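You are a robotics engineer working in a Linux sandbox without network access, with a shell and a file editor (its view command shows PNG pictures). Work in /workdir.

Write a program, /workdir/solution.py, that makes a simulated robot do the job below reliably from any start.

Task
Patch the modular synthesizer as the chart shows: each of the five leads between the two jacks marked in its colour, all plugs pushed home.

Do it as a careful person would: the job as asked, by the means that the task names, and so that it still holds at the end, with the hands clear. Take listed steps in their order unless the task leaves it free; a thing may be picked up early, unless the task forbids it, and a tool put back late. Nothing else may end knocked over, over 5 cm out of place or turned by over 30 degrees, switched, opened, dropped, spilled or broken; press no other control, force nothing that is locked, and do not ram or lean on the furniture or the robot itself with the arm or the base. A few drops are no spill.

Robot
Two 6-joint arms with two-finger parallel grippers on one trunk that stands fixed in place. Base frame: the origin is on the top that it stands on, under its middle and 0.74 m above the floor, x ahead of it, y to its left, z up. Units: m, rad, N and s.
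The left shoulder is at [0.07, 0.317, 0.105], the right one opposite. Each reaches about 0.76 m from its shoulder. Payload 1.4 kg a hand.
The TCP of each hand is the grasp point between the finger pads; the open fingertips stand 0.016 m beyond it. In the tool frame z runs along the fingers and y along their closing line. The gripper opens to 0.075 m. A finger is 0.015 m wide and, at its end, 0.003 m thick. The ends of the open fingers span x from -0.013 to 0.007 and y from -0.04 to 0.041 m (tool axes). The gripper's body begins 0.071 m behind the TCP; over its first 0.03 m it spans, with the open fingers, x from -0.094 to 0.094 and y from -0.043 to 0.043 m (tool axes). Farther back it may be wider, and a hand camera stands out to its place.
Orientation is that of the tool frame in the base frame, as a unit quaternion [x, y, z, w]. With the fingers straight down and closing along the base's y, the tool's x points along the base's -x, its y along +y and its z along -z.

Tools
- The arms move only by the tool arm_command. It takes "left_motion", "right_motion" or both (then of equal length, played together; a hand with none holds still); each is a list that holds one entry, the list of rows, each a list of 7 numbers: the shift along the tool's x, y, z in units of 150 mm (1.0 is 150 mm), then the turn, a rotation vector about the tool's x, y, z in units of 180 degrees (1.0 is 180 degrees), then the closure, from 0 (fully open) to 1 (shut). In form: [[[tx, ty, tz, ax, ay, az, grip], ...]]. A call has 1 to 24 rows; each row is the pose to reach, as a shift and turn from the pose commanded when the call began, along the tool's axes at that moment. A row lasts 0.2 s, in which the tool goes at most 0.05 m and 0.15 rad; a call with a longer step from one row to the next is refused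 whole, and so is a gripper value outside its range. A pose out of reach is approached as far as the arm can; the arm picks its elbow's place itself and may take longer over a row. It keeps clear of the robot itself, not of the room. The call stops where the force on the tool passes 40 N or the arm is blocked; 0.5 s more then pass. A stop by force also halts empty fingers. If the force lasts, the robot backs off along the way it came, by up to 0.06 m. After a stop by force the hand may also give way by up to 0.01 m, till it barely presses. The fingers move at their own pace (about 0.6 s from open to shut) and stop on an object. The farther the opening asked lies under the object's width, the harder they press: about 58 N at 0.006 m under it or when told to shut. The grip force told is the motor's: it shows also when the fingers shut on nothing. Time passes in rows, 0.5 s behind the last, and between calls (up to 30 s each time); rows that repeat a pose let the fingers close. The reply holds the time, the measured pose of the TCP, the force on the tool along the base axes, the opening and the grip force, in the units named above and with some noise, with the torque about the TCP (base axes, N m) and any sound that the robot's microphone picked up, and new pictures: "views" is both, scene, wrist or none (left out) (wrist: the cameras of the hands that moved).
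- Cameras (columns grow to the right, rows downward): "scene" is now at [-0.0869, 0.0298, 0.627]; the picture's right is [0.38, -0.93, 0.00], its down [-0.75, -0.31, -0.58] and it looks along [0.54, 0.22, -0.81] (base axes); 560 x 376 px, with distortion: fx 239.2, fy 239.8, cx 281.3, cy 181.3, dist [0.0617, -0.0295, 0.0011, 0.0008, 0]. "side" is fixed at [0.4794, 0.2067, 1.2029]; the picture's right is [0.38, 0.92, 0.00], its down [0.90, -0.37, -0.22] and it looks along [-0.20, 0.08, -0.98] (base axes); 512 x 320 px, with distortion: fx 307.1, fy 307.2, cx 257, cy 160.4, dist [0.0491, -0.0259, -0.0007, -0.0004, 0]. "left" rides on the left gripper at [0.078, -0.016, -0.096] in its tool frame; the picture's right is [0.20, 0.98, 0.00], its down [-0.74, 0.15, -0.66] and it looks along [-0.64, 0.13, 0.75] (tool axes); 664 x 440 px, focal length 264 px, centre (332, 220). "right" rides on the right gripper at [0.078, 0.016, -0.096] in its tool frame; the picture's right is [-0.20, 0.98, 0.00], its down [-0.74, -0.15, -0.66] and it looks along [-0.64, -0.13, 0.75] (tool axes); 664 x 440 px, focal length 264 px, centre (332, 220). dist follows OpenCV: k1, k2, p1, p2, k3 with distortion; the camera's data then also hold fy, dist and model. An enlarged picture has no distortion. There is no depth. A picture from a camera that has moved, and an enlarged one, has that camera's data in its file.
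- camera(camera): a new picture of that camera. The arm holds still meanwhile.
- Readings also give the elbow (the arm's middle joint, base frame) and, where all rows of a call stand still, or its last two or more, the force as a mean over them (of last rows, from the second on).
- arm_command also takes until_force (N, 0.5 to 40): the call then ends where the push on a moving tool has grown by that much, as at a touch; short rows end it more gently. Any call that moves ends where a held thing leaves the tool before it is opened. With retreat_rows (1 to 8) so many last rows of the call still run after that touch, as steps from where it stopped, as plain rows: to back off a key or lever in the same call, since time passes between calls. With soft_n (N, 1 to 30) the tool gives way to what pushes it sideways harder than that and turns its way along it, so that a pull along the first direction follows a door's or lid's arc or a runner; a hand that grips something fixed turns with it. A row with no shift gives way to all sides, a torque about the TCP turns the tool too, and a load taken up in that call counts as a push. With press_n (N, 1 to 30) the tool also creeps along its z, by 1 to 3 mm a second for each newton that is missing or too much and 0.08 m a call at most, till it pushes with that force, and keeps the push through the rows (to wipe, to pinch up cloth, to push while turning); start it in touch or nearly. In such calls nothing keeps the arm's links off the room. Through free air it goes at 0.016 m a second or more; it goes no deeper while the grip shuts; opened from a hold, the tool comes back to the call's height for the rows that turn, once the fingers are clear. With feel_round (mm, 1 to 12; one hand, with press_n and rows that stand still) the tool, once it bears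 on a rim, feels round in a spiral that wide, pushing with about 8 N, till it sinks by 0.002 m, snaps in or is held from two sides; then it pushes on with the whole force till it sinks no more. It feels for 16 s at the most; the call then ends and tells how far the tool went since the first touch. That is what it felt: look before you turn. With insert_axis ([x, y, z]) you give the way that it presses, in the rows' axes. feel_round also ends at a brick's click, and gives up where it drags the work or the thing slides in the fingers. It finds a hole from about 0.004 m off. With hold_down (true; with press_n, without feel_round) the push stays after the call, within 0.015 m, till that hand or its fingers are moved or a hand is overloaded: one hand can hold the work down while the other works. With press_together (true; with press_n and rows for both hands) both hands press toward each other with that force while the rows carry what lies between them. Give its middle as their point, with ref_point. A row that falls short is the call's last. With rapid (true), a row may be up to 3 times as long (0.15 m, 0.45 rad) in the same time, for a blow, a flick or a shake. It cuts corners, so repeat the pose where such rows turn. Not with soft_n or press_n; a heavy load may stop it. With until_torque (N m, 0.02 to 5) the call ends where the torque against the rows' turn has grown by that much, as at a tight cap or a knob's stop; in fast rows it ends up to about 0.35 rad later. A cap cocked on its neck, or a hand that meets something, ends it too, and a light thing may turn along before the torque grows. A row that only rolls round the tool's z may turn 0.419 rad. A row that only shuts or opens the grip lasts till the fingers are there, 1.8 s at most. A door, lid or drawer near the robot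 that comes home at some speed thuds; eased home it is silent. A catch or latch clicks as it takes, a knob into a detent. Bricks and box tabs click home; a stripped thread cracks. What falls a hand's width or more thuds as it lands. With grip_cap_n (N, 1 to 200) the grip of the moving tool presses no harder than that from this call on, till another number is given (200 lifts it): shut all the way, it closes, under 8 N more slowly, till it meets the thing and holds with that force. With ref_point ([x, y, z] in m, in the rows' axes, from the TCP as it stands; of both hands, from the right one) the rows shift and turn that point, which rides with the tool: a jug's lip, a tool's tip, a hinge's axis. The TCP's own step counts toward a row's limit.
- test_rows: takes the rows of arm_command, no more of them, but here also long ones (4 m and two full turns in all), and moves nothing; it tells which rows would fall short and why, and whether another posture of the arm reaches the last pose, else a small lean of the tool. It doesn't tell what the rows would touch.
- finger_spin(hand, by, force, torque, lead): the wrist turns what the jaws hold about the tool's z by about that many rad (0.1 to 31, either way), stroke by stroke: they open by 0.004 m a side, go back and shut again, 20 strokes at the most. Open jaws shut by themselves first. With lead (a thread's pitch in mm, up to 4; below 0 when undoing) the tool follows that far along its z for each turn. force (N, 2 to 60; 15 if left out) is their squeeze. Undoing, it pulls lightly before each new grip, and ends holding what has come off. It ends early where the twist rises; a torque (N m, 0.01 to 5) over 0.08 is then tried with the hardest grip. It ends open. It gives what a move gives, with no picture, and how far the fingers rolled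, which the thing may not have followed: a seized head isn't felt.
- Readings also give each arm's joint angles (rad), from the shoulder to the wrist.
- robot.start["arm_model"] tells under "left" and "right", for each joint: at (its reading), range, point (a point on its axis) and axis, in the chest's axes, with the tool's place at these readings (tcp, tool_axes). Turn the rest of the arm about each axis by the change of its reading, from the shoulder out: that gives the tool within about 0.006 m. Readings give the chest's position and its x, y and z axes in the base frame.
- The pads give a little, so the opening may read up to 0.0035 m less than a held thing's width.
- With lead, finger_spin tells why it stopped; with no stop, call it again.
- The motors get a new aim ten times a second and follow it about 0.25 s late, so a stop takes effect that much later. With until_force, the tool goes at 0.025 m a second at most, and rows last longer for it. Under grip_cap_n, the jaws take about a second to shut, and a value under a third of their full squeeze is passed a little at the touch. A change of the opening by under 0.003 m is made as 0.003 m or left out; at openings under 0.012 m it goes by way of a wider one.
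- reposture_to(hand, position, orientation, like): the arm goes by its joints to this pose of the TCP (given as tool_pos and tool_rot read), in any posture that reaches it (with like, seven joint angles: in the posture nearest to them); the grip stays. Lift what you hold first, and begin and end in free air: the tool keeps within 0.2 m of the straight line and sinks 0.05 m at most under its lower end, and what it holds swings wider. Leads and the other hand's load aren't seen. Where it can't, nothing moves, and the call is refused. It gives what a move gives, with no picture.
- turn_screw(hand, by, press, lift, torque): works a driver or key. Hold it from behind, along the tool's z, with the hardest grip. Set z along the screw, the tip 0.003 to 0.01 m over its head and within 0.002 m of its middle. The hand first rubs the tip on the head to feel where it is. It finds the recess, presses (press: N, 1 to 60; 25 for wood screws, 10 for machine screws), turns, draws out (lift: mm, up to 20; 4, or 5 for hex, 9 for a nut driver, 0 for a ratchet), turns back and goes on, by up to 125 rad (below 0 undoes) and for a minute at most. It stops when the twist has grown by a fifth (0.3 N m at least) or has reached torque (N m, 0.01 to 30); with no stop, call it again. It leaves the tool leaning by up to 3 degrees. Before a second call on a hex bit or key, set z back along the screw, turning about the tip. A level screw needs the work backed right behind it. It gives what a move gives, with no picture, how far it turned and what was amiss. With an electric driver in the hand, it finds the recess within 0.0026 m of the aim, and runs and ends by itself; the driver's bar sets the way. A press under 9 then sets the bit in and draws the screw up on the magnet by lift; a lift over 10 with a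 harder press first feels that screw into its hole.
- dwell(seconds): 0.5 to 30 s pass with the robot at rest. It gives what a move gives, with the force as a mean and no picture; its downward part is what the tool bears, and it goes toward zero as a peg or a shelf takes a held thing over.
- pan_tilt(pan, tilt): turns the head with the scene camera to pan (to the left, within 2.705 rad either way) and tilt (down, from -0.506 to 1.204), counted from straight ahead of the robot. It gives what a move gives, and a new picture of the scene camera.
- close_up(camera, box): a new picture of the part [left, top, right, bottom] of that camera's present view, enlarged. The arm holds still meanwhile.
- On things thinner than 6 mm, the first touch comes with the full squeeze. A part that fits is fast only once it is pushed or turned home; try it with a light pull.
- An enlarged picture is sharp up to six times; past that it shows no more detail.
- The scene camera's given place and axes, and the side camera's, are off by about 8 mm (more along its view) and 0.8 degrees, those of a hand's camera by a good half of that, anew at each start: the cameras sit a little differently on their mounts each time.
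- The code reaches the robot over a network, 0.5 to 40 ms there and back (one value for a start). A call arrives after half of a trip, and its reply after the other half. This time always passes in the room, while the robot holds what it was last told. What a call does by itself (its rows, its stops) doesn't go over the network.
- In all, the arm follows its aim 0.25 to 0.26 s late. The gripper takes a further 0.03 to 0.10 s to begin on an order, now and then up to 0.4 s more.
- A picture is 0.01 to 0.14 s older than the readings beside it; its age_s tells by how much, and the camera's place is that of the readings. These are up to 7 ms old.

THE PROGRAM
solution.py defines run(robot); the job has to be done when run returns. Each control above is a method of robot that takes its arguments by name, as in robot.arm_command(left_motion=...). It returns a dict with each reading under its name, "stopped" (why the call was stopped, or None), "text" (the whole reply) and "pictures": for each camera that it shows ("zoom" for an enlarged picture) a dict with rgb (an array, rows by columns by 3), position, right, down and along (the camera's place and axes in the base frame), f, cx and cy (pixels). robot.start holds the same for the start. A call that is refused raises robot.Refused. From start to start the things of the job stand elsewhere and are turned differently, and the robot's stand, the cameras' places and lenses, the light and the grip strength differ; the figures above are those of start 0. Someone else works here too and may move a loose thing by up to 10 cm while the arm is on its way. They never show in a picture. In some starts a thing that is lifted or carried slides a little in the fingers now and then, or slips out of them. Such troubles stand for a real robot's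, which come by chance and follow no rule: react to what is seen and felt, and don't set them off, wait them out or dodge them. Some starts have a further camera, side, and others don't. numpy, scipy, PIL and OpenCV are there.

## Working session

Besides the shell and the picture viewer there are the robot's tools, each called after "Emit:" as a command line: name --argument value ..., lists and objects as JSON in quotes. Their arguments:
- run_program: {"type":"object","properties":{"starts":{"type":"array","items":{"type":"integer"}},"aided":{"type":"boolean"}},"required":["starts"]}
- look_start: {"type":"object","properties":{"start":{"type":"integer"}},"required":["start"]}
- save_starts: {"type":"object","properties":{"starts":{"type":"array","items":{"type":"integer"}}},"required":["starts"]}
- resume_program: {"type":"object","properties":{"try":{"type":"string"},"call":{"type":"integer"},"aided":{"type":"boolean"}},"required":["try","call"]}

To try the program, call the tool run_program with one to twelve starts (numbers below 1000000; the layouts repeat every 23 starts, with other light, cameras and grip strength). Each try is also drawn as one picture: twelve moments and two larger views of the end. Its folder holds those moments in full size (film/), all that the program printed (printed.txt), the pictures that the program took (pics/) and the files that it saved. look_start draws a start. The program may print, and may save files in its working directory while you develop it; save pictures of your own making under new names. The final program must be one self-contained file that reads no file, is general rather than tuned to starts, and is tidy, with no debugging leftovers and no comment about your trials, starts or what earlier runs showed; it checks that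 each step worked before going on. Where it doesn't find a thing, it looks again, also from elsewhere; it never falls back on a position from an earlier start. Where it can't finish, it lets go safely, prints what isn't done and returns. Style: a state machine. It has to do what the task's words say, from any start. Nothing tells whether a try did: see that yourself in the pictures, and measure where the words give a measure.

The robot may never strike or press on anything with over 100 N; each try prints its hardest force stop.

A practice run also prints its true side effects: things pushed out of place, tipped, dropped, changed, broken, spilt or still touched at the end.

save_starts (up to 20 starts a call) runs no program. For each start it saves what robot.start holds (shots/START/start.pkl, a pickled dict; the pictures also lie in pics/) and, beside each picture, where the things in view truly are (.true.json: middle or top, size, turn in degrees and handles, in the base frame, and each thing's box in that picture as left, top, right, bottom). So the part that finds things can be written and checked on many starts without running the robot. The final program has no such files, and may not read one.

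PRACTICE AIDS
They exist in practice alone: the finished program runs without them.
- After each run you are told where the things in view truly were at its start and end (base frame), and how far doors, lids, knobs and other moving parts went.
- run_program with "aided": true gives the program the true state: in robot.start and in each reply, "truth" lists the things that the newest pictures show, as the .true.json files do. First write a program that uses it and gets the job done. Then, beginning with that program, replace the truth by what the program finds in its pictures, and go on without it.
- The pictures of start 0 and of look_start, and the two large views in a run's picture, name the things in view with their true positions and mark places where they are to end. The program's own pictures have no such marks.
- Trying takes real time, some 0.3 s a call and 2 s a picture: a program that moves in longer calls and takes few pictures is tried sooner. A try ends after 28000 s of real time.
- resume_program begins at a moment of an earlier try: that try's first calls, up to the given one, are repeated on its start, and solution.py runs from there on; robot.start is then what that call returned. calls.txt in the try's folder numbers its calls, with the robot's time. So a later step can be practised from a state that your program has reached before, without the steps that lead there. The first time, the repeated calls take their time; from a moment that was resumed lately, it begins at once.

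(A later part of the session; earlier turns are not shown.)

```bash
cd /workdir && cp -r src src_045 2>/dev/null; grep -E "^==|HITCH|cords|haul" runs/045_start43/log.txt | head -60; ls runs | tail -10; wc -l src/*.py
```

```text
== fetch green call 725 t737
      cords y(1, 2) n34 r0.087 y(2, 1) n34 r0.149 g(1, 1) n58 r0.118 p(2, 2) n34 r0.131 p(3, 2) n34 r0.179
      haul (array([0.138, 0.394, 0.074]), array([ 0.27,  0.19, -0.94]), array([14., 14.]), array([ 0.1 ,  0.17, -0.98]), -76, 14, array([0.193, 0.421, 0.147]), -76)
== haul green call 775 t782
== lift_clear green call 815 t822
== choose_lead green call 820 t824
== search green call 820 t824
== approach green call 825 t828
== close_in green call 838 t840
== take green call 842 t843
== approach green call 847 t849
== close_in green call 850 t850
== take green call 854 t854
== approach green call 859 t859
== search green call 862 t860
== approach green call 870 t868
== close_in green call 885 t883
== take green call 889 t887
== approach green call 894 t893
== fetch green call 894 t893
      cords y(1, 2) n34 r0.085 y(2, 1) n34 r0.149 g(1, 1) n59 r0.122 p(2, 2) n34 r0.131 p(3, 2) n34 r0.178
      haul (array([0.142, 0.396, 0.085]), array([-0.12,  0.31, -0.94]), array([14., 14.]), array([-0.12,  0.39, -0.91]), -73, 15, array([0.192, 0.409, 0.145]), -73)
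== haul green call 935 t930
== lift_clear green call 968 t965
== choose_lead green call 973 t968
== search green call 973 t968
== approach green call 979 t972
== close_in green call 991 t983
== take green call 995 t987
== approach green call 1000 t992
== close_in green call 1003 t993
== take green call 1007 t997
== approach green call 1012 t1003
== close_in green call 1015 t1004
== take green call 1019 t1009
038_start46
038_start47
038_start55
039_start41
040_start43
041_start41
042_start41
043_start41
044_start41
045_start43
   130 src/a_geom.py
    63 src/b_panel.py
   411 src/c_plug.py
   113 src/cc_find.py
    41 src/d_chart.py
   252 src/e_arm.py
   220 src/f_room.py
    50 src/ff_cord.py
   350 src/g_plan.py
   807 src/h_job.py
  2437 total
```

```bash
cd /workdir && cat src/h_job.py
```

```text
# ------------------------------------------------------------------ the job

ORDER = ["yellow", "purple", "green", "blue", "red"]
HOME_RISE, SNAG_LAG, STUCK_LAG, CLEAR_HEIGHT = 0.0017, 0.012, 0.013, 0.21
MOST_STEPS, MOST_HITCHES, MOST_SETBACKS, MOST_HAULS = 1500, 12, 40, 7
# Within this distance of its axis and below this height, a cord may touch the left arm's foot.
FOOT_ROOM, FOOT_HEIGHT = 0.066, 0.16
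# The least opening that the fingers read when they have shut on each part of a lead.
THINNEST = {PINCH_AT: 0.0100, CORD_AT: 0.0006, SHAFT_AT: 0.0024}
# A plug that lies farther out than this may swing off the table when its lead is taken by the other end.
BRINK = 0.37
# Places round the synthesizer to look at, in the panel's frame.
SPOTS = [(0.14, 0.34), (0.06, 0.23), (0.06, -0.23), (0.12, -0.40), (0.2, 0.48), (-0.1, 0.28), (-0.1, -0.28)]
# Ways out from under a cord: a move towards the camera's side (m), a lean that way and a turn (degrees).
SHEDS = [(-0.10, -35, 0), (0.10, 25, 0), (0.03, 10, 70), (0.03, 10, -70), (-0.06, -35, 50), (-0.06, -35, -50)]


def post(arm, direction, reach, height, tilt):
    """A pose with the hand stretched out from its arm's foot, tipped outwards by `tilt` degrees."""
    return Pose(arm.kin.base + reach * heading(direction) + UP * height, hand_rot(direction + np.pi, -np.radians(tilt)))


def plumb_line(arm, heights):
    """The poses within reach at these heights over the arm's aim."""
    return [pose for pose in (arm.kin.eased(arm.aim.shifted(UP * height)) for height in heights) if pose]


class Job:
    """The state machine. Each state is a method that returns the next state, or None at the end."""

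    def __init__(self, robot):
        self.robot, self.head = robot, Head(robot)
        self.left, self.right = Arm(robot, "left"), Arm(robot, "right")
        self.room = Room([self.left, self.right])
        self.rest = {self.left: post(self.left, 1.52, 0.36, 0.18, 17), self.right: post(self.right, -0.26, 0.22, 0.22, 20)}
        self.marked, self.whereabouts, self.home = {}, {}, set()
        self.hitches, self.tries, self.presses, self.doubts = Counter(), Counter(), Counter(), Counter()
        self.hauls, self.missed_points, self.haul_way = Counter(), [], None
        self.setbacks = self.snags = 0
        self.clutter, self.eyes, self.shunned_rots, self.shunned_spots = np.zeros((0, 3)), [], [], []
        self.arm, self.pinch_at = self.left, PINCH_AT
        self.colour = self.jack = self.grip = self.held = self.cord = self.spot = None
        self.panel = self.head_panel = self.stance = self.outwards = None
        self.depth, self.farther = 0.0, np.zeros(3)
        self.sighted, self.in_doubt, self.inspected = False, False, True

    # -- helpers

    def attempt(self, step, most):
        """Count a try at a step for the present plug."""
        self.tries[step] += 1
        if self.tries[step] > most:
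            raise Hitch(f"too many tries to {step}")

    def holding(self):
        return self.arm.jaws == 0 and THINNEST[self.pinch_at] < self.arm.opening < 0.0165

    def check_hold(self):
        if not self.holding():
            raise Hitch("the plug has slipped")

    def seated_ends(self):
        return [jack for jack in self.marked[self.colour] if jack in self.room.seated]

    def home_plugs(self):
        return [(jack, self.room.seated[jack]) for jack in self.home]

    def may_fetch(self):
        return bool(self.seated_ends()) and self.hauls[self.colour] < MOST_HAULS

    def cord_in_front(self):
        """Whether the cord has to lie on the camera's side; behind the fingers, one that runs sideways jams the swing."""
        return bool(self.seated_ends() or self.tries["jammed"])

    def proceed(self, arm, path):
        """Follow a path in stretches, the shortest among the cords; back off where something holds the hand back."""
        laden = self.held is not None and arm is self.arm
        path, k = [arm.aim] + path, 1
        while k < len(path):
            free = takewhile(lambda pose: not self.room.may_hook(arm, pose), path[k - 1:k + (3 if laden else 8)])
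            end = k + max(len(list(free)) - 1, 1)
            arm.follow(path[k:end], step=0.045, turn=0.145)
            if np.linalg.norm(arm.pose.p - arm.aim.p) > SNAG_LAG:
                arm.follow(path[max(k - 3, 0):end][::-1], step=0.045, turn=0.145)
                arm.settle()
                raise Snag(arm)
            if laden:
                self.cord = self.cord.moved(arm.aim)
                self.check_hold()
            k = end

    def travel(self, arm, goal):
        laden = self.held is not None and arm is self.arm
        path = goal and self.room.route(arm, goal, *((self.held, self.cord) if laden else ()))[0]
        if not path:
            raise Hitch("no way there")
        self.proceed(arm, path)
        if np.linalg.norm(arm.pose.p - goal.p) > 0.025:
            raise Hitch("the arm did not get there")

    def make_way(self, arm):
        """Take the other arm out of this one's way."""
        if arm is self.left and np.linalg.norm(self.right.aim.p - self.rest[self.right].p) > 0.03:
            self.travel(self.right, self.rest[self.right])
        if arm is self.right and (self.left.aim.p[1] < 0.25 or self.left.aim.p[2] < 0.15):
            self.travel(self.left, post(self.left, 0.3, 0.24, 0.27, 30))

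    def go_to_rest(self):
        for arm in (self.right, self.left):
            self.travel(arm, self.rest[arm])

    def pinch(self, grip, steps):
        """From just above a grip, go along the fingers till their tips bear, at most `steps` beyond it, and shut them."""
        arm, ahead = grip.arm, grip.arm.pose.R[:, 2]
        arm.shift(ahead * (LOW + 0.004 * bool(steps)), step=0.008)
        for _ in range(steps):
            if arm.lag(ahead) > 0.0045:
                break
            arm.shift(ahead * 0.003)
        if steps or arm.lag(ahead) > 0.0045:
            preload = 0.0025 + (grip.opening / 2 - grip.radius) * abs(arm.pose.R[2, 1])
            arm.shift(ahead * (preload - arm.lag(ahead)))
        self.pinch_at = grip.at
        arm.set_jaws(0.0, hold=2, grip_cap_n=200)

    def take_cord(self):
        """Come down to the chosen grip on a cord, guided by the panel as it is seen from over there, and shut the fingers."""
        arm, grip, self.panel = self.left, self.grip, self.room.panel
        self.travel(arm, hover_pose(arm, grip.pose))
        with suppress(Hitch):
            self.measure_panel(afresh=True)
        low = backed(self.panel * self.room.panel.inverse() * grip.pose, LOW)
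        arm.go(arm.corrected(low), step=0.015)
        arm.go(arm.corrected(low))
        self.pinch(grip, 0 if grip.afloat(self.room) else 4)

    def meet_case(self, pivot, wanted):
        """Push the lightly held plug on till its tip is felt or seen to bear on the case; tells the swing from there."""
        arm, before = self.left, self.held
        arm.go(pivot.pose(0, 0.003), step=0.008)
        for _ in range(4):
            if arm.lag(pivot.push) > 0.005 or not self.holding():
                break
            self.held = copy(before)
            with suppress(Hitch):
                self.measure_held()
            if self.held.score > 0.65 and pivot.sign * (pitch_in_hand(before) - pitch_in_hand(self.held)) > 0.12:
                break
            self.held = before
            arm.shift(pivot.push * 0.009, step=0.005)
        ahead = (arm.pose.out(self.held.tip) - pivot.spot) @ pivot.push
        return Pivot(self.held, wanted, (pivot.spot + ahead * pivot.push) * [1, 1, 0], pivot.push, pivot.leans[0], pivot.sign)

    def swing(self, pivot, wanted):
        """Push the lightly held plug through its swing, as far as it goes with ease."""
        arm, beyond = self.left, 0.004
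        for shares in ((0.1, 0.2, 0.3), (0.4, 0.5), (0.6, 0.7), (0.8, 0.9), (1.0,)):
            self.check_hold()
            self.held = plug_in_hand(self.colour, wanted + 0.1 * pivot.sign, pivot.pinch, pivot.length)
            if shares[0] > 0.1 and arm.lag(pivot.push) > STUCK_LAG:
                return
            arm.follow([pivot.pose(share, beyond) for share in shares], step=0.007, turn=0.06)
        expected = self.held
        for _ in range(3):
            self.measure_held()
            short = pivot.sign * (pitch_in_hand(self.held) - wanted)
            if short < 0.06 or arm.lag(pivot.push) > STUCK_LAG + 0.004 * (short < 0.3):
                return
            arm.shift(pivot.push * min(short * pivot.length, 0.012), step=0.005)
            self.held = expected

    def push(self, rest, sunk, force):
        """Push the held plug down its jack, `sunk` below the command `rest`; tells how far below that it is then."""
        return self.left.bear(rest, self.held.middle, -self.panel.R[:, 2], sunk, force)

    def feed(self, force):
        """Ease the command back to where the held plug is; if its tip seems to be in the jack, after a push."""
        arm, down = self.left, -self.panel.R[:, 2]
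        rest = arm.aim.shifted(-down * arm.lag(down, self.held.middle))
        if self.tip_over_jack()[2] < -0.003:
            self.push(rest, self.push(rest, 0.002, force), 1.0)
        else:
            arm.go(rest, step=0.004)

    def measure_held(self):
        """See how the plug sits in the hand; where a cord or a shadow hides it, it is taken to sit as it did just before.

        `farther` corrects its distance from the camera, where a picture tells least.
        """
        arm = self.left
        self.check_hold()
        view = arm.look(arm.pose.out(self.held.point(0.040)), 3.6)
        view.pose = arm.mount
        held = held_plug(view, self.held.shifted(-self.farther))
        if self.held.score > 0.6 and held.score < (0.4 if held.axis @ self.held.axis > 0.85 else 0.7):
            self.held.score -= 0.1
        elif held.score < 0.4:
            raise Hitch("no plug seen in the hand")
        else:
            self.held = held.shifted(self.farther)

    def measure_panel(self, afresh=False):
        """Find the panel in the left hand's picture, `afresh` if the hand has come from elsewhere since it was seen last.

        Gives the picture, and whether it showed the panel.
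        """
        view, jacks, plugs = self.left.look(), self.room.free_jacks(), self.home_plugs()
        if afresh:
            panel, seen = panel_near(view, self.panel, self.left.pose.p, jacks, plugs)
        else:
            panel, seen = fit_panel(view, self.panel, jacks, 0.02, plugs)
        if seen:
            self.panel = panel
        elif afresh:
            raise Hitch("the jacks are not seen")
        return view, bool(seen)

    def room_near(self, arm, place):
        """The room as a hand sees it, if the case is near a place and in its sight."""
        room = self.room
        if room.case_distance(place) > 0.06:
            return room
        panel, seen = panel_near(arm.look(), room.panel, place, room.free_jacks(), tilt_doubt=0.04)
        return room.as_seen(panel) if len(seen) > 3 and np.linalg.norm(panel.into(place) - room.panel.into(place)) < 0.028 else room

    def tip_over_jack(self):
        return self.panel.into(self.left.pose.out(self.held.tip)) - jack_place(self.jack)

    def has_entered(self):
        """Look whether the held plug's tip is down in its jack, and note it if so."""
        self.measure_panel()
        *aside, height = self.tip_over_jack()
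        if height < -0.0055 and np.hypot(*aside) < 0.008:
            self.room.seated[self.jack], self.depth = self.colour, -height
        return self.jack in self.room.seated

    def choose_grip(self, plugs, room, view=None):
        """Choose a plug, a hand and a grip, to put it in or else to move it; tells whether there is any.

        With the `view` from over the present grip, the choice heeds what lies round the plug and stays near that grip.
        """
        best, detour, present = (np.inf, None), 1.0 + self.tries["move the plug"], view and self.grip
        colours = [colour for colour in ORDER if colour != self.colour or not self.seated_ends()]
        ways = [(self.left, PINCH_AT, True, 0.0)]
        ways += [(arm, at, False, detour + 1.2 * (at != PINCH_AT)) for at in RADIUS_AT for arm in room.arms]
        for plug in plugs:
            around = room.as_seen(room.panel.shifted(room.intrusion(plug)))
            litter = litter_round(view, plug, colours) if view else ()
            risk = 2 * (1 - plug.score) + 3 * any(other.middle[0] > max(plug.middle[0], BRINK) for other in plugs)
            for arm, at, to_insert, extra in ways:
                for gaps, narrow in pad_gaps(at):
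                    grip = Grip(arm, plug, at, gaps, to_insert)
                    cost = risk + extra + narrow + 0.6 * self.tries[arm.side, at]
                    cost += 0.3 * bool(present and (arm, at) != (present.arm, present.at))
                    if cost < best[0]:
                        effort, grip.pose = best_grip(around, grip, 3.0 * self.cord_in_front(),
                                                      present.pose.R if present and arm is present.arm else None,
                                                      self.shunned_rots, litter, best[0] - cost)
                        best = (cost + effort, grip) if grip.pose else best
        if best[1]:
            self.grip, self.whereabouts[self.colour] = best[1], best[1].plug.middle
        return bool(best[1])

    def choose_cord(self, cords):
        """Choose a grip on one of these caught cords, another at each try, and the way to draw it; tells whether there is any."""
        panel, turn = self.room.panel, self.presses[self.jack] - 1
        for k in range(turn, turn + len(cords)):
            point, way, side = cords[k % len(cords)]
            self.grip = cord_grip(self.left, panel.out(point), panel.R @ way, pad_gaps(CORD_AT)[0][0])
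            _, self.grip.pose = best_grip(self.room, self.grip, present=self.left.pose.R)
            if self.grip.pose:
                self.outwards = panel.R @ unit((side + 0.3 * way) * [1, 1, 0] + 0.6 * UP)
                return True
        return False

    def trace_cords(self, direction):
        """The cords of the plugs that are home, from the left hand's views on both sides of a bearing from its foot."""
        arm, room, views = self.left, self.room, []
        self.make_way(arm)
        self.arm, arm.jaws = arm, 0.012
        for side, (aside, reach) in product((1, -1), ((70, 0.2), (55, 0.27), (40, 0.2), (25, 0.27))):
            towards = direction + side * np.radians(aside)
            pose = arm.kin.eased(Pose(arm.kin.base + reach * heading(towards) + 0.25 * UP, hand_rot(towards + side * 1.22)), 0.06)
            if pose and room.clearance(arm, pose, arm.jaws) > 0.015:
                self.travel(arm, pose)
                view = arm.look()
                panel, seen = panel_near(view, room.panel, room.panel.out([0, 0.06 * side, 0]), room.free_jacks(), self.home_plugs())
                if seen:
                    views.append(CordView(room, arm, view, panel))
< truncated lines 292-516 >
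...5)
        return self.take_aim

    def take_aim(self):
        """Over the jack, see where the plug sits in the hand and where the panel lies under it."""
        self.attempt("meet the jack", 5)
        arm, pitch = self.left, pitch_in_hand(self.held)
        self.measure_held()
        self.measure_panel(afresh=True)
        tipped = max(entry_pose(arm, self.panel, self.held, self.stance, self.jack, h)[1] for h in (0.004, -ENTRY_DEPTH))
        if abs(pitch_in_hand(self.held) - pitch) > 0.14 or tipped > MOST_TIPPED:
            self.proceed(arm, plumb_line(arm, (0.02, 0.04)))
            return self.turn_plug
        return self.align

    def align(self):
        """Bring the tip just over the jack, by the hand's camera."""
        arm, arm.snapped = self.left, False
        for height in (0.012, 0.008) + (0.0055,) * 5:
            arm.go(arm.corrected(entry_pose(arm, self.panel, self.held, self.stance, self.jack, height)[0]))
            touching = arm.lag(-UP) > 0.007
            if height < 0.006 or touching:
                self.measure_panel()
                miss = np.hypot(*self.tip_over_jack()[:2])
                if miss < 0.0008 or touching:
                    break
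        return self.enter if miss < 0.0025 else self.back_off

    def enter(self):
        """Feed the tip into the jack, as far as it goes with a light push."""
        arm = self.left
        arm.go(arm.corrected(entry_pose(arm, self.panel, self.held, self.stance, self.jack, -ENTRY_DEPTH)[0]), step=0.003)
        self.feed(ENTRY_FORCE)
        if self.has_entered():
            return self.check
        height, eye = self.tip_over_jack()[2], self.panel.into(arm.pose.out(arm.mount.p))[2]
        if abs(height) < 0.0055:
            change = (self.held.tip - arm.mount.p) * height / (eye - height)
            self.held, self.farther = self.held.shifted(change), self.farther + change
        return self.feel

    def feel(self):
        """Let the tip, which bears on the jack's rim, feel round for the hole."""
        arm = self.left
        with suppress(Hitch):
            arm.go(arm.aim, hold=2, press_n=ENTRY_FORCE, feel_round=4 + self.tries["meet the jack"],
                   insert_axis=[float(v) for v in -self.panel.R[:, 2] @ arm.aim.R])
        arm.settle()
        self.feed(1.5 * ENTRY_FORCE)
        return self.check if self.has_entered() else self.back_off

    def back_off(self):
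        """Lift the tip off the panel for a new try; if it does not come up, it is in the jack after all."""
        arm, start = self.left, self.left.pose
        arm.go(start.shifted(0.006 * self.panel.R[:, 2]), step=0.004)
        if arm.lag(UP) > 0.0045 and np.hypot(*self.tip_over_jack()[:2]) < 0.005:
            arm.go(start)
            self.room.seated[self.jack], self.depth = self.colour, 0.009
            return self.check
        arm.follow([start.shifted(0.012 * self.panel.R[:, 2]),
                    entry_pose(arm, self.panel, self.held, self.stance, self.jack, 0.02)[0]], step=0.008)
        return self.take_aim

    def revisit(self):
        """Come down over a plug that stands in its jack but is not home."""
        arm, room = self.left, self.room
        self.arm, self.pinch_at, self.panel, self.depth, arm.snapped = arm, PINCH_AT, room.panel, ENTRY_DEPTH, False
        facings = arm.kin.outward(room.jack_point(self.jack)) + np.radians(np.arange(75, 286, 15))
        holds = press_holds(room, arm, room.panel, self.colour, facings, self.jack)
        if not holds:
            raise Hitch("the jack is out of reach")
        _, hold, R = min(holds, key=lambda option: option[0] + shunning(option[2], self.shunned_rots))
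        self.shunned_rots.append(R)
        self.make_way(arm)
        arm.jaws = REGRIP_OPENING
        self.travel(arm, arm.kin.eased(upright_pose(room.panel, hold, R, self.jack, 0.06), 0.03))
        arm.go(entry_pose(arm, room.panel, hold, R, self.jack, 0.03)[0], step=0.015)
        self.measure_panel(afresh=True)
        arm.go(arm.corrected(entry_pose(arm, self.panel, hold, R, self.jack, 0.0)[0]), step=0.008)
        self.held = hold
        return self.check

    def check(self):
        """Open the fingers, so that the plug stands free in its jack, and see whether it is home."""
        arm = self.left
        arm.set_jaws(REGRIP_OPENING + 0.002)
        view, seen = self.measure_panel()
        plug = standing_plug(view, self.colour, self.panel, self.jack)
        self.sighted = seen and plug.score > 0.4
        if self.sighted:
            self.depth = min(SHAFT_LENGTH - plug.rise, SHAFT_LENGTH)
        if arm.snapped and not (self.sighted and plug.rise > 2 * HOME_RISE) \
                or self.sighted and plug.rise < HOME_RISE and self.presses[self.jack] > 1 and self.tries["press the plug home"]:
            return self.withdraw
        if self.tries["press the plug home"] and self.depth > SHAFT_LENGTH - 0.008 \
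                and self.choose_cord(caught_cords(view, self.panel, self.jack)):
            return self.free_cord
        return self.regrip

    def free_cord(self):
        """Draw out the cord that is caught under the standing plug's barrel and keeps it from going home."""
        arm, self.held = self.left, None
        self.hitches[self.colour] += 1
        self.proceed(arm, plumb_line(arm, (0.02, 0.04)))
        self.take_cord()
        if self.holding():
            rest, drawn = arm.pose.shifted(0.002 * UP), 0.0
            for force in np.arange(2.0, CORD_FORCE + 1, 2.0):
                drawn = max(arm.bear(rest, PINCH, self.outwards, drawn, force), 0.0)
                if drawn > 0.015:
                    break
            arm.go(Pose(arm.pose.p + 0.006 * UP, rest.R), step=0.008, turn=0.06)
        arm.set_jaws(REGRIP_OPENING)
        return self.lift_clear

    def regrip(self):
        """Take the standing plug anew, so that the fingers do not jam it in the jack."""
        arm, room = self.left, self.room
        self.attempt("press the plug home", 5)
        facings = bearing(arm.pose.R[:, 0]) + np.radians(np.arange(-24, 25, 8))
        holds = [(cost + turn_between(R, arm.pose.R), hold, R)
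                 for cost, hold, R in press_holds(room, arm, self.panel, self.colour, facings, self.jack)]
        if not holds:
            raise Hitch("no room to press the plug")
        holds.sort(key=lambda option: option[0])
        for _, hold, R in holds[:12] + holds[:1]:
            if arm.reaches([pressing_pose(arm, self.panel, hold, R, self.jack, SHAFT_LENGTH, FULL_FORCE)]):
                break
        self.held = hold
        target = upright_pose(self.panel, hold, R, self.jack, -min(self.depth + 0.004 * self.tries["missed"], SHAFT_LENGTH))
        arm.go(arm.corrected(target), step=0.006, turn=0.06)
        arm.go(arm.corrected(target))
        arm.set_jaws(0.0, hold=2)
        if self.holding():
            return self.press
        if self.depth == SHAFT_LENGTH and not self.sighted:
            del room.seated[self.jack]
            raise Hitch("the plug has left the jack")
        self.depth = SHAFT_LENGTH
        self.tries["missed"] += 1
        return self.check

    def press(self):
        """Push straight down the jack, harder and harder, till the plug snaps home."""
        arm, arm.snapped = self.left, False
        rest, sunk, force = arm.aim, 0.0, ENTRY_FORCE
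        self.presses[self.jack] += 1
        with suppress(Hitch):
            for _ in range(16):
                before, done = sunk, arm.snapped
                sunk = self.push(rest, sunk + 0.002, force)
                spare = MOST_FORCE - max(force, arm.force)
                if done or spare < 1.5 and sunk - before < 0.001 or self.depth + sunk > SHAFT_LENGTH + 0.008:
                    break
                force = max(force, 18.0) if arm.snapped else force + min(5.0 * (sunk - before < 0.003), spare / 2 + 0.5)
            sunk = self.push(rest, sunk, 2.0)
        self.depth = min(self.depth + sunk, SHAFT_LENGTH)
        return self.check

    def withdraw(self):
        """Note the plug as home, and where the panel lies as the left arm reckons it; if that is far off, it may have moved."""
        room = self.room
        shift = (self.panel.out(jack_place(self.jack) + 0.1 * UP) - room.jack_point(self.jack)) * [1, 1, 0]
        if self.home and (np.linalg.norm(shift) > 0.02 or abs(bearing(room.panel.R.T @ self.panel.R[:, 0])) > 0.14):
            self.in_doubt = True
        else:
            room.shift(shift * 1.5 / (1 + len(room.seated)))
        self.home.add(self.jack)
        self.held, self.setbacks, self.eyes, self.shunned_spots = None, 0, [], []
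        side = np.sign(room.panel.into(self.whereabouts.get(self.colour, room.panel.p))[1])
        self.whereabouts[self.colour] = room.panel.out([0.07, side * (CASE_Y + 0.07), -PANEL_Z])
        return self.lift_clear

    def lift_clear(self):
        """Raise the empty hand over the cords."""
        self.proceed(self.arm, plumb_line(self.arm, np.arange(0.02, CLEAR_HEIGHT + 0.01 - self.arm.aim.p[2], 0.02)))
        return self.choose_lead

    def shed(self):
        """Slip the hand out from under a cord that lies over it: sink, tip and move aside."""
        arm = self.arm
        ahead, lean, turn = SHEDS[self.snags % len(SHEDS)]
        self.snags += 1
        start, facing = arm.kin.eased(arm.aim, 0.0) or arm.pose, bearing(arm.aim.R[:, 0])
        for share in (1.0, 0.7, 0.4):
            place = (start.p + share * ahead * heading(facing)) * [1, 1, 0] + 0.145 * UP
            goal = arm.kin.eased(Pose(place, hand_rot(facing + share * np.radians(turn), share * np.radians(lean))))
            if goal and self.room.clearance(arm, goal, arm.jaws) > 0.005:
                self.proceed(arm, arm.kin.sweep([start, goal]))
                break
        return self.lift_clear

    def recover(self):
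        """After a hitch: lay a held plug on the table or, failing that, on what is below it; open the fingers."""
        arm, self.pinch_at = self.arm, CORD_AT
        if self.held is not None and self.holding() and self.jack not in self.room.seated:
            self.tries["recover"] += 1
            if self.tries["recover"] == 1:
                self.tries["move the plug"] = 0
                arm.set_jaws(0.0, grip_cap_n=200)
                self.proceed(arm, plumb_line(arm, (0.015, 0.03)))
                return self.lay_down
            if self.tries["recover"] == 2:
                self.proceed(arm, list(takewhile(lambda pose: self.room.clearance(arm, pose, 0.014, self.held) > 0.002,
                                                 plumb_line(arm, -np.arange(0.01, 0.3, 0.01)))))
        if self.held is not None:
            self.whereabouts[self.colour], self.held = arm.pose.p * [1, 1, 0], None
        arm.set_jaws(WORK_OPENING, grip_cap_n=200)
        return self.lift_clear

    def inspect(self):
        """With the arms out of the way, see whether the synthesizer has moved and how the plugs sit."""
        room = self.room
        self.go_to_rest()
        self.in_doubt, self.inspected = False, True
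        view = self.head.look(room.panel.p + 0.02 * UP, 0.18)
        panel, rings = fit_panel(view, search_panel(view, self.head_panel, room.free_jacks(), 0.1, 0.2), JACKS, 0.01)
        if len(rings.keys() & room.free_jacks()) < 0.6 * len(room.free_jacks()):
            return self.choose_lead
        shift, turn = (panel.p - self.head_panel.p) * [1, 1, 0], bearing(self.head_panel.R.T @ panel.R[:, 0])
        if np.linalg.norm(shift) > 0.007 or abs(turn) > 0.04:
            self.head_panel, room.panel = panel, Pose(room.panel.p + shift, exp_rot(UP * turn) @ room.panel.R)
        plugs = {jack: standing_plug(view, colour, panel, jack) for colour in ORDER for jack in self.marked[colour]}
        usual = np.median([plug.rise for plug in plugs.values() if plug.score > 0.6] + [0.0008] * 2)
        for jack, plug in plugs.items():
            bare = rings.get(jack, 0) > 0.85
            if bare and plug.score < 0.4:
                room.seated.pop(jack, None)
                self.home.discard(jack)
            elif plug.score > 0.6 and not bare:
                room.seated[jack] = plug.colour
                if jack in self.home and plug.rise > usual + 0.0012 * (1 + self.doubts[jack]):
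                    self.doubts[jack] += 1
                    self.home.discard(jack)
        return self.choose_lead

    def tidy(self):
        """See whether the loop of a cord hangs against the left arm's foot; if so, choose how to lay it over backwards."""
        room, kin = self.room, self.left.kin
        self.hauls["foot"] += 1
        cords = self.trace_cords(0.0)
        gaps = {jack: min(kin.radius(point) + (point[2] > FOOT_HEIGHT) for point in cord) for jack, cord in cords.items()}
        for colour in {room.seated[jack] for jack, gap in gaps.items() if gap < FOOT_ROOM}:
            first, second = (room.jack_point(jack) for jack in self.marked[colour])
            across = unit(np.cross(second - first, UP))
            away = 0.12 * across * np.sign(across @ (first - kin.base)) + 0.15 * UP
            places = {jack: room.jack_point(jack) + away for jack in self.marked[colour] if jack in cords}
            if self.choose_haul(cords, places):
                return self.haul
        return self.finish

    def finish(self):
        """Park the arms; the left one turned back, which takes its shoulder farthest from the cords."""
        self.go_to_rest()
        self.travel(self.left, post(self.left, 2.4, 0.29, 0.24, 25))
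        return None

    def after(self, trouble):
        """The state that follows a hitch."""
        self.setbacks, self.in_doubt = self.setbacks + 1, bool(self.marked)
        if self.setbacks > MOST_SETBACKS and self.held is None:
            return None
        if isinstance(trouble, Snag) and self.held is None:
            self.arm = trouble.args[0]
            if self.room.seated and self.arm is self.left:
                return self.shed
        if isinstance(trouble, Snag) and self.spot is not None:
            self.shunned_spots += [self.spot, self.spot]
        self.hitches[self.colour] += 1
        return self.recover

    def report(self):
        if not self.marked:
            print("Not done: the synthesizer or its chart was not found, so no lead is patched.")
        for colour, jacks in self.marked.items():
            missing = sum(jack not in self.home for jack in jacks)
            if missing:
                print(f"Not done: {missing} of the {colour} lead's two plugs not home.")


def run(robot):
    job = Job(robot)
    state, steps = job.survey, 0
    while state is not None:
        steps += 1
        if steps == MOST_STEPS:
            job.hitches.update(dict.fromkeys(ORDER, MOST_HITCHES))
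        try:
            state = state()
        except (Hitch, robot.Refused, ValueError, cv2.error) as trouble:
            state = job.after(trouble)
    job.report()
```

```bash
cd /workdir && sed -n 288,520p src/h_job.py
```

```text
                view = arm.look()
                panel, seen = panel_near(view, room.panel, room.panel.out([0, 0.06 * side, 0]), room.free_jacks(), self.home_plugs())
                if seen:
                    views.append(CordView(room, arm, view, panel))
        if len(views) < 4:
            raise Hitch("the cords are not seen well")
        return {jack: traced_cord(room, views, jack, 0.2 if self.home.issuperset(self.marked[colour]) else CORD_LENGTH)
                for jack, colour in self.home_plugs()}

    def choose_haul(self, cords, places):
        """Choose where to take one of the traced cords and how to carry it; tells whether there is any way."""
        self.grip, self.haul_way = best_haul(self.room, self.left, cords, places, self.missed_points)
        return bool(self.grip)

    def views(self):
        """Pictures of the table, first of where the present lead is likely to be, each with the area that it shows."""
        room, likely = self.room, self.whereabouts.get(self.colour)
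        right_side = room.panel.out([0.06, -0.33, -PANEL_Z])
        if likely is None or room.panel.into(likely)[1] < -CASE_Y:
            self.make_way(self.left)
            yield self.head.look(right_side, 0.26), right_side, 0.32
        spots = [room.panel.out([x, y, -PANEL_Z]) for x, y in SPOTS]
        if likely is not None:
            spots = [likely, likely] + sorted(spots, key=lambda spot: np.linalg.norm(spot - likely))
        for spot in spots:
            arm = self.left if self.left.kin.radius(spot) < self.right.kin.radius(spot) + 0.1 else self.right
            self.make_way(arm)
            pose = lookout(room, arm, spot, self.eyes)
            if pose:
                self.travel(arm, pose)
                self.eyes.append(pose.out(arm.mount.p))
                yield arm.look(spot, 1.1), spot, 0.2
        self.go_to_rest()
        for centre, radius in ((room.panel.p, 0.2), (right_side, 0.3)):
            yield self.head.look(centre, radius), centre, radius + 0.05

    # -- states

    def survey(self):
        """Find the synthesizer and read the chart; if that fails, with the left arm elsewhere and in a wider view."""
        self.go_to_rest()
        for aside, radius in ((0.0, 0.26), (0.0, 0.36), (0.13, 0.3), (-0.13, 0.3)):
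            view, guess = self.head.look([0.28, 0.26 + aside, 0.09], radius), Pose([0.21, 0.26 + aside, PANEL_Z], np.eye(3))
            panel, seen = fit_panel(view, search_panel(view, guess, JACKS, 0.13, 0.25), JACKS, 0.01)
            reading = read_chart(view, panel) if len(seen) >= 13 else None
            if reading:
                sight = panel.p - view.pose.p
                self.head_panel, self.room.panel = panel, Pose(panel.p, exp_rot(UP * bearing(panel.R[:, 0])))
                self.room.chart, self.marked = reading
                self.room.shift(sight * (PANEL_Z - panel.p[2]) / sight[2])
                return self.choose_lead
            self.travel(self.left, post(self.left, 1.75, 0.42, 0.14, 20))
        return self.finish

    def choose_lead(self):
        if not self.marked:
            return self.survey
        self.tries.clear()
        leads = [colour for colour in ORDER
                 if self.hitches[colour] < MOST_HITCHES and not self.home.issuperset(self.marked[colour])]
        if self.in_doubt or not leads and not self.inspected:
            return self.inspect
        if not leads:
            return self.tidy if self.home and self.hauls["foot"] < MOST_HAULS else self.finish
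        self.colour, self.inspected = min(leads, key=lambda colour: self.hitches[colour] // 5), False
        self.jack = next((jack for jack in self.seated_ends() if jack not in self.home), None)
        return self.revisit if self.jack else self.search

    def search(self):
        self.attempt("find the plug", 6)
        for view, centre, half in islice(self.views(), 4 if self.may_fetch() else None):
            if self.choose_grip(self.room.loose_plugs(view, self.colour, centre, half)[:2], self.room):
                self.clutter = self.room.clutter(view, self.colour)
                return self.approach
        if self.may_fetch():
            return self.fetch
        self.hitches[self.colour] += 2
        raise Hitch("no plug found that can be taken")

    def fetch(self):
        """Where a lead's loose plug cannot be taken, choose how to draw it beside the case by its cord."""
        room, kin, jack = self.room, self.left.kin, self.seated_ends()[0]
        self.hauls[self.colour] += 1
        likely = self.whereabouts.get(self.colour, room.panel.p)
        cords = self.trace_cords(np.clip(kin.outward(room.jack_point(jack) + likely - kin.base), -0.5, 0.5))
        x, y, _ = room.panel.into(cords[jack][-1])
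        x, side = np.clip(0.05 - 0.6 * x, -0.04, 0.08), np.sign(jack_place(jack)[1] + 0.4 * y)
        self.whereabouts[self.colour], self.eyes = room.panel.out([0.02, side * (CASE_Y + 0.06), -PANEL_Z]), []
        if not self.choose_haul(cords, {jack: room.panel.out([x, side * (CASE_Y + 0.12), 0.085])}):
            self.whereabouts[self.colour] = cords[jack][-1] * [1, 1, 0]
            raise Hitch("the cord cannot be taken")
        return self.haul

    def haul(self):
        """Take a cord so lightly that it slips rather than pulls, carry it to its new place and let go."""
        arm, self.inspected, self.snags = self.left, False, 0
        arm.jaws = self.grip.opening
        self.take_cord()
        if self.holding():
            arm.set_jaws(0.0, grip_cap_n=3)
            offset = arm.aim.p - self.grip.pose.p
            with suppress(Hitch):
                self.proceed(arm, [pose.shifted(offset * 0.8 ** k) for k, pose in enumerate(self.haul_way)])
        else:
            self.missed_points.append(self.grip.point)
        arm.set_jaws(REGRIP_OPENING, grip_cap_n=200)
        return self.lift_clear

    def approach(self):
        """Come over the plug, and choose the grip anew by what the hand sees there."""
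        self.attempt("reach the plug", 10)
        if self.may_fetch() and self.tries["reach the plug"] > 4 + self.tries["move the plug"]:
            return self.fetch
        before, place = self.grip, self.grip.plug.middle
        arm = self.arm = before.arm
        self.make_way(arm)
        arm.jaws = WORK_OPENING
        self.travel(arm, hover_pose(arm, before.pose))
        view = arm.look(place, 1.5)
        arm.calibrate(view)
        plugs = self.room.loose_plugs(view, self.colour, place, 0.09, before.plug)[:2]
        if not (plugs and self.choose_grip(plugs, self.room_near(arm, plugs[0].middle), view)):
            self.shunned_rots.append(before.pose.R)
            return self.search
        return self.close_in if self.grip.is_near(before) else self.approach

    def close_in(self):
        """Come down to just over the plug, and look once more."""
        arm, plug = self.arm, self.grip.plug
        arm.jaws = self.grip.opening
        arm.go(backed(self.grip.pose, LOW))
        plugs = self.room.loose_plugs(arm.look(plug.middle, 2.0), self.colour, plug.middle, 0.04, plug)
        misses = [np.linalg.norm(seen.middle - plug.middle) + 0.02 * np.linalg.norm(seen.axis - plug.axis) for seen in plugs]
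        if plugs and min(misses) < 0.02:
            self.grip = self.grip.renewed(self.room, plugs[np.argmin(misses)])
        elif plugs and plugs[0].score > plug.score - 0.1 and self.choose_grip(plugs[:1], self.room):
            arm.go(hover_pose(arm, arm.aim.shifted(LOW * arm.aim.R[:, 2])))
            return self.approach
        arm.go(backed(self.grip.pose, LOW))
        arm.go(arm.corrected(backed(self.grip.pose, LOW)))
        return self.take

    def take(self):
        arm, grip, self.snags, self.farther, self.spot = self.arm, self.grip, 0, np.zeros(3), None
        way_up = [backed(grip.pose, LOW), hover_pose(arm, grip.pose)]
        self.pinch(grip, min(2 * self.tries[arm.side, grip.at], 4) if grip.afloat(self.room) else 5)
        if not self.holding():
            self.tries[arm.side, grip.at] += 1
            self.shunned_rots.append(grip.pose.R)
            arm.set_jaws(max(grip.opening, arm.opening + 0.006))
            arm.follow(way_up)
            return self.approach
        self.held = plug_in_hand(self.colour, pitch_in_hand(grip.plug.moved(grip.pose.inverse())), PINCH, grip.at)
        seated, self.shunned_rots = self.seated_ends(), []
        end = self.room.jack_point(seated[0], PLUG_LENGTH - SHAFT_LENGTH) if seated else grip.plug.point(0.15)
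        self.cord = Cord(arm.kin, arm.aim, end, bool(seated), wrap(bearing(-grip.plug.axis) - bearing(end - arm.aim.p)))
        self.proceed(arm, way_up)
        return self.choose_jack if grip.to_insert else self.lay_down

    def lay_down(self):
        """Put the held plug on the table, where the left hand can take it afresh."""
        self.attempt("move the plug", 4)
        arm = self.arm
        drop = best_drop(self.room, arm, self.held, self.cord, self.clutter, self.cord_in_front())
        if drop is None:
            raise Hitch("no place to lay the plug")
        plug = self.held.moved(drop)
        self.travel(arm, hover_pose(arm, drop))
        self.whereabouts[self.colour] = plug.middle
        arm.follow([backed(drop, LOW), drop], step=0.012)
        arm.set_jaws(WORK_OPENING)
        self.held = None
        arm.follow([backed(drop, LOW), hover_pose(arm, drop)])
        if self.in_doubt:
            return self.lift_clear
        self.make_way(self.left)
        plug = Plug(self.colour, plug.middle * [1, 1, 0] + UP * BARREL_RADIUS, heading(bearing(plug.axis)), 1.0)
        return self.approach if self.choose_grip([plug], self.room) else self.search

    def choose_jack(self):
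        """The first plug of a lead goes where it leaves the second one near the case, with cord to spare."""
        side = np.sign(self.room.panel.into(self.grip.plug.middle)[1])
        free = [jack for jack in self.marked[self.colour] if jack not in self.room.seated]
        self.jack = min(free, key=lambda jack: abs(CASE_Y - side * jack_place(jack)[1] - 0.11))
        self.measure_held()
        return self.turn_plug

    def turn_plug(self):
        """Swing the plug in the fingers, against a side of the case, till it points along them."""
        arm, room, swings = self.left, self.room, self.tries["turn the plug"]
        inwards = -heading(arm.kin.outward(room.jack_point(self.jack)))
        panel = self.panel if self.tries["meet the jack"] else room.panel.shifted(0.008 * inwards)
        wanted = np.radians(np.interp(arm.kin.radius(panel.out(jack_place(self.jack))), [0.09, 0.145], [0, 7]))
        if -0.25 < pitch_in_hand(self.held) < 0.5:
            ideal = plug_in_hand(self.colour, wanted, pinch_on(self.held), np.linalg.norm(self.held.tip - pinch_on(self.held)))
            cost, self.stance = best_stance(room, arm, panel, self.held, self.cord, self.jack)
            if cost < best_stance(room, arm, panel, ideal, self.cord, self.jack)[0] + 0.4 * (swings + 1):
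                return self.carry
        if swings > self.tries["jammed"] and pitch_in_hand(self.held) > 0.4:
            self.tries["jammed"] = swings
            return self.lay_down
        self.attempt("turn the plug", 5)
        pivot = best_pivot(room, arm, self.held, self.cord, wanted, self.clutter, self.shunned_spots)
        if pivot is None:
            raise Hitch("no room to turn the plug")
        self.travel(arm, pivot.pose(0, -0.022))
        arm.set_jaws(0.0, grip_cap_n=2)
        with suppress(Hitch):
            self.swing(self.meet_case(pivot, wanted), wanted)
        arm.set_jaws(0.0, hold=1, grip_cap_n=200)
        self.spot, retreats = pivot.spot, [arm.aim.shifted(-pivot.push * (arm.lag(pivot.push) + back)) for back in (0.07, 0.05, 0.025)]
        arm.go(next((pose for pose in retreats[:-1] if room.overhang(arm, pivot.pose(1)) and room.clearance(arm, pose, 0.014) > 0.01
                     and self.cord.moved(pose).strain(self.held) < 0.005), retreats[-1]), step=0.015)
        self.measure_held()
        if pitch_in_hand(self.held) < -0.25:
            self.shunned_spots.append(pivot.spot)
        return self.turn_plug

    def carry(self):
        """Bring the plug over its jack; where the loop could fall against the arm's foot, with the cord turned away from it."""
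        arm, room = self.left, self.room
        self.panel, height = room.panel, 0.06 if room.seated else 0.035
        if self.cord.fixed and not self.tries["meet the jack"] and sum(jack_place(jack)[0] for jack in self.marked[self.colour]) < 0:
            side = np.sign(room.panel.into(arm.pose.p)[1] - jack_place(self.jack)[1])
            for jack, facing in (((2 - 2 * side, 2), 75), (self.jack, 105)):
                R = hand_rot(arm.kin.outward(room.jack_point(jack)) - side * np.radians(facing))
                self.travel(arm, arm.kin.eased(upright_pose(room.panel, self.held, R, jack, height), 0.03))
        self.travel(arm, arm.kin.eased(upright_pose(room.panel, self.held, self.stance, self.jack, height), 0.03))
        arm.go(entry_pose(arm, room.panel, self.held, self.stance, self.jack, 0.02)[0], step=0.015)
        return self.take_aim

    def take_aim(self):
        """Over the jack, see where the plug sits in the hand and where the panel lies under it."""
```

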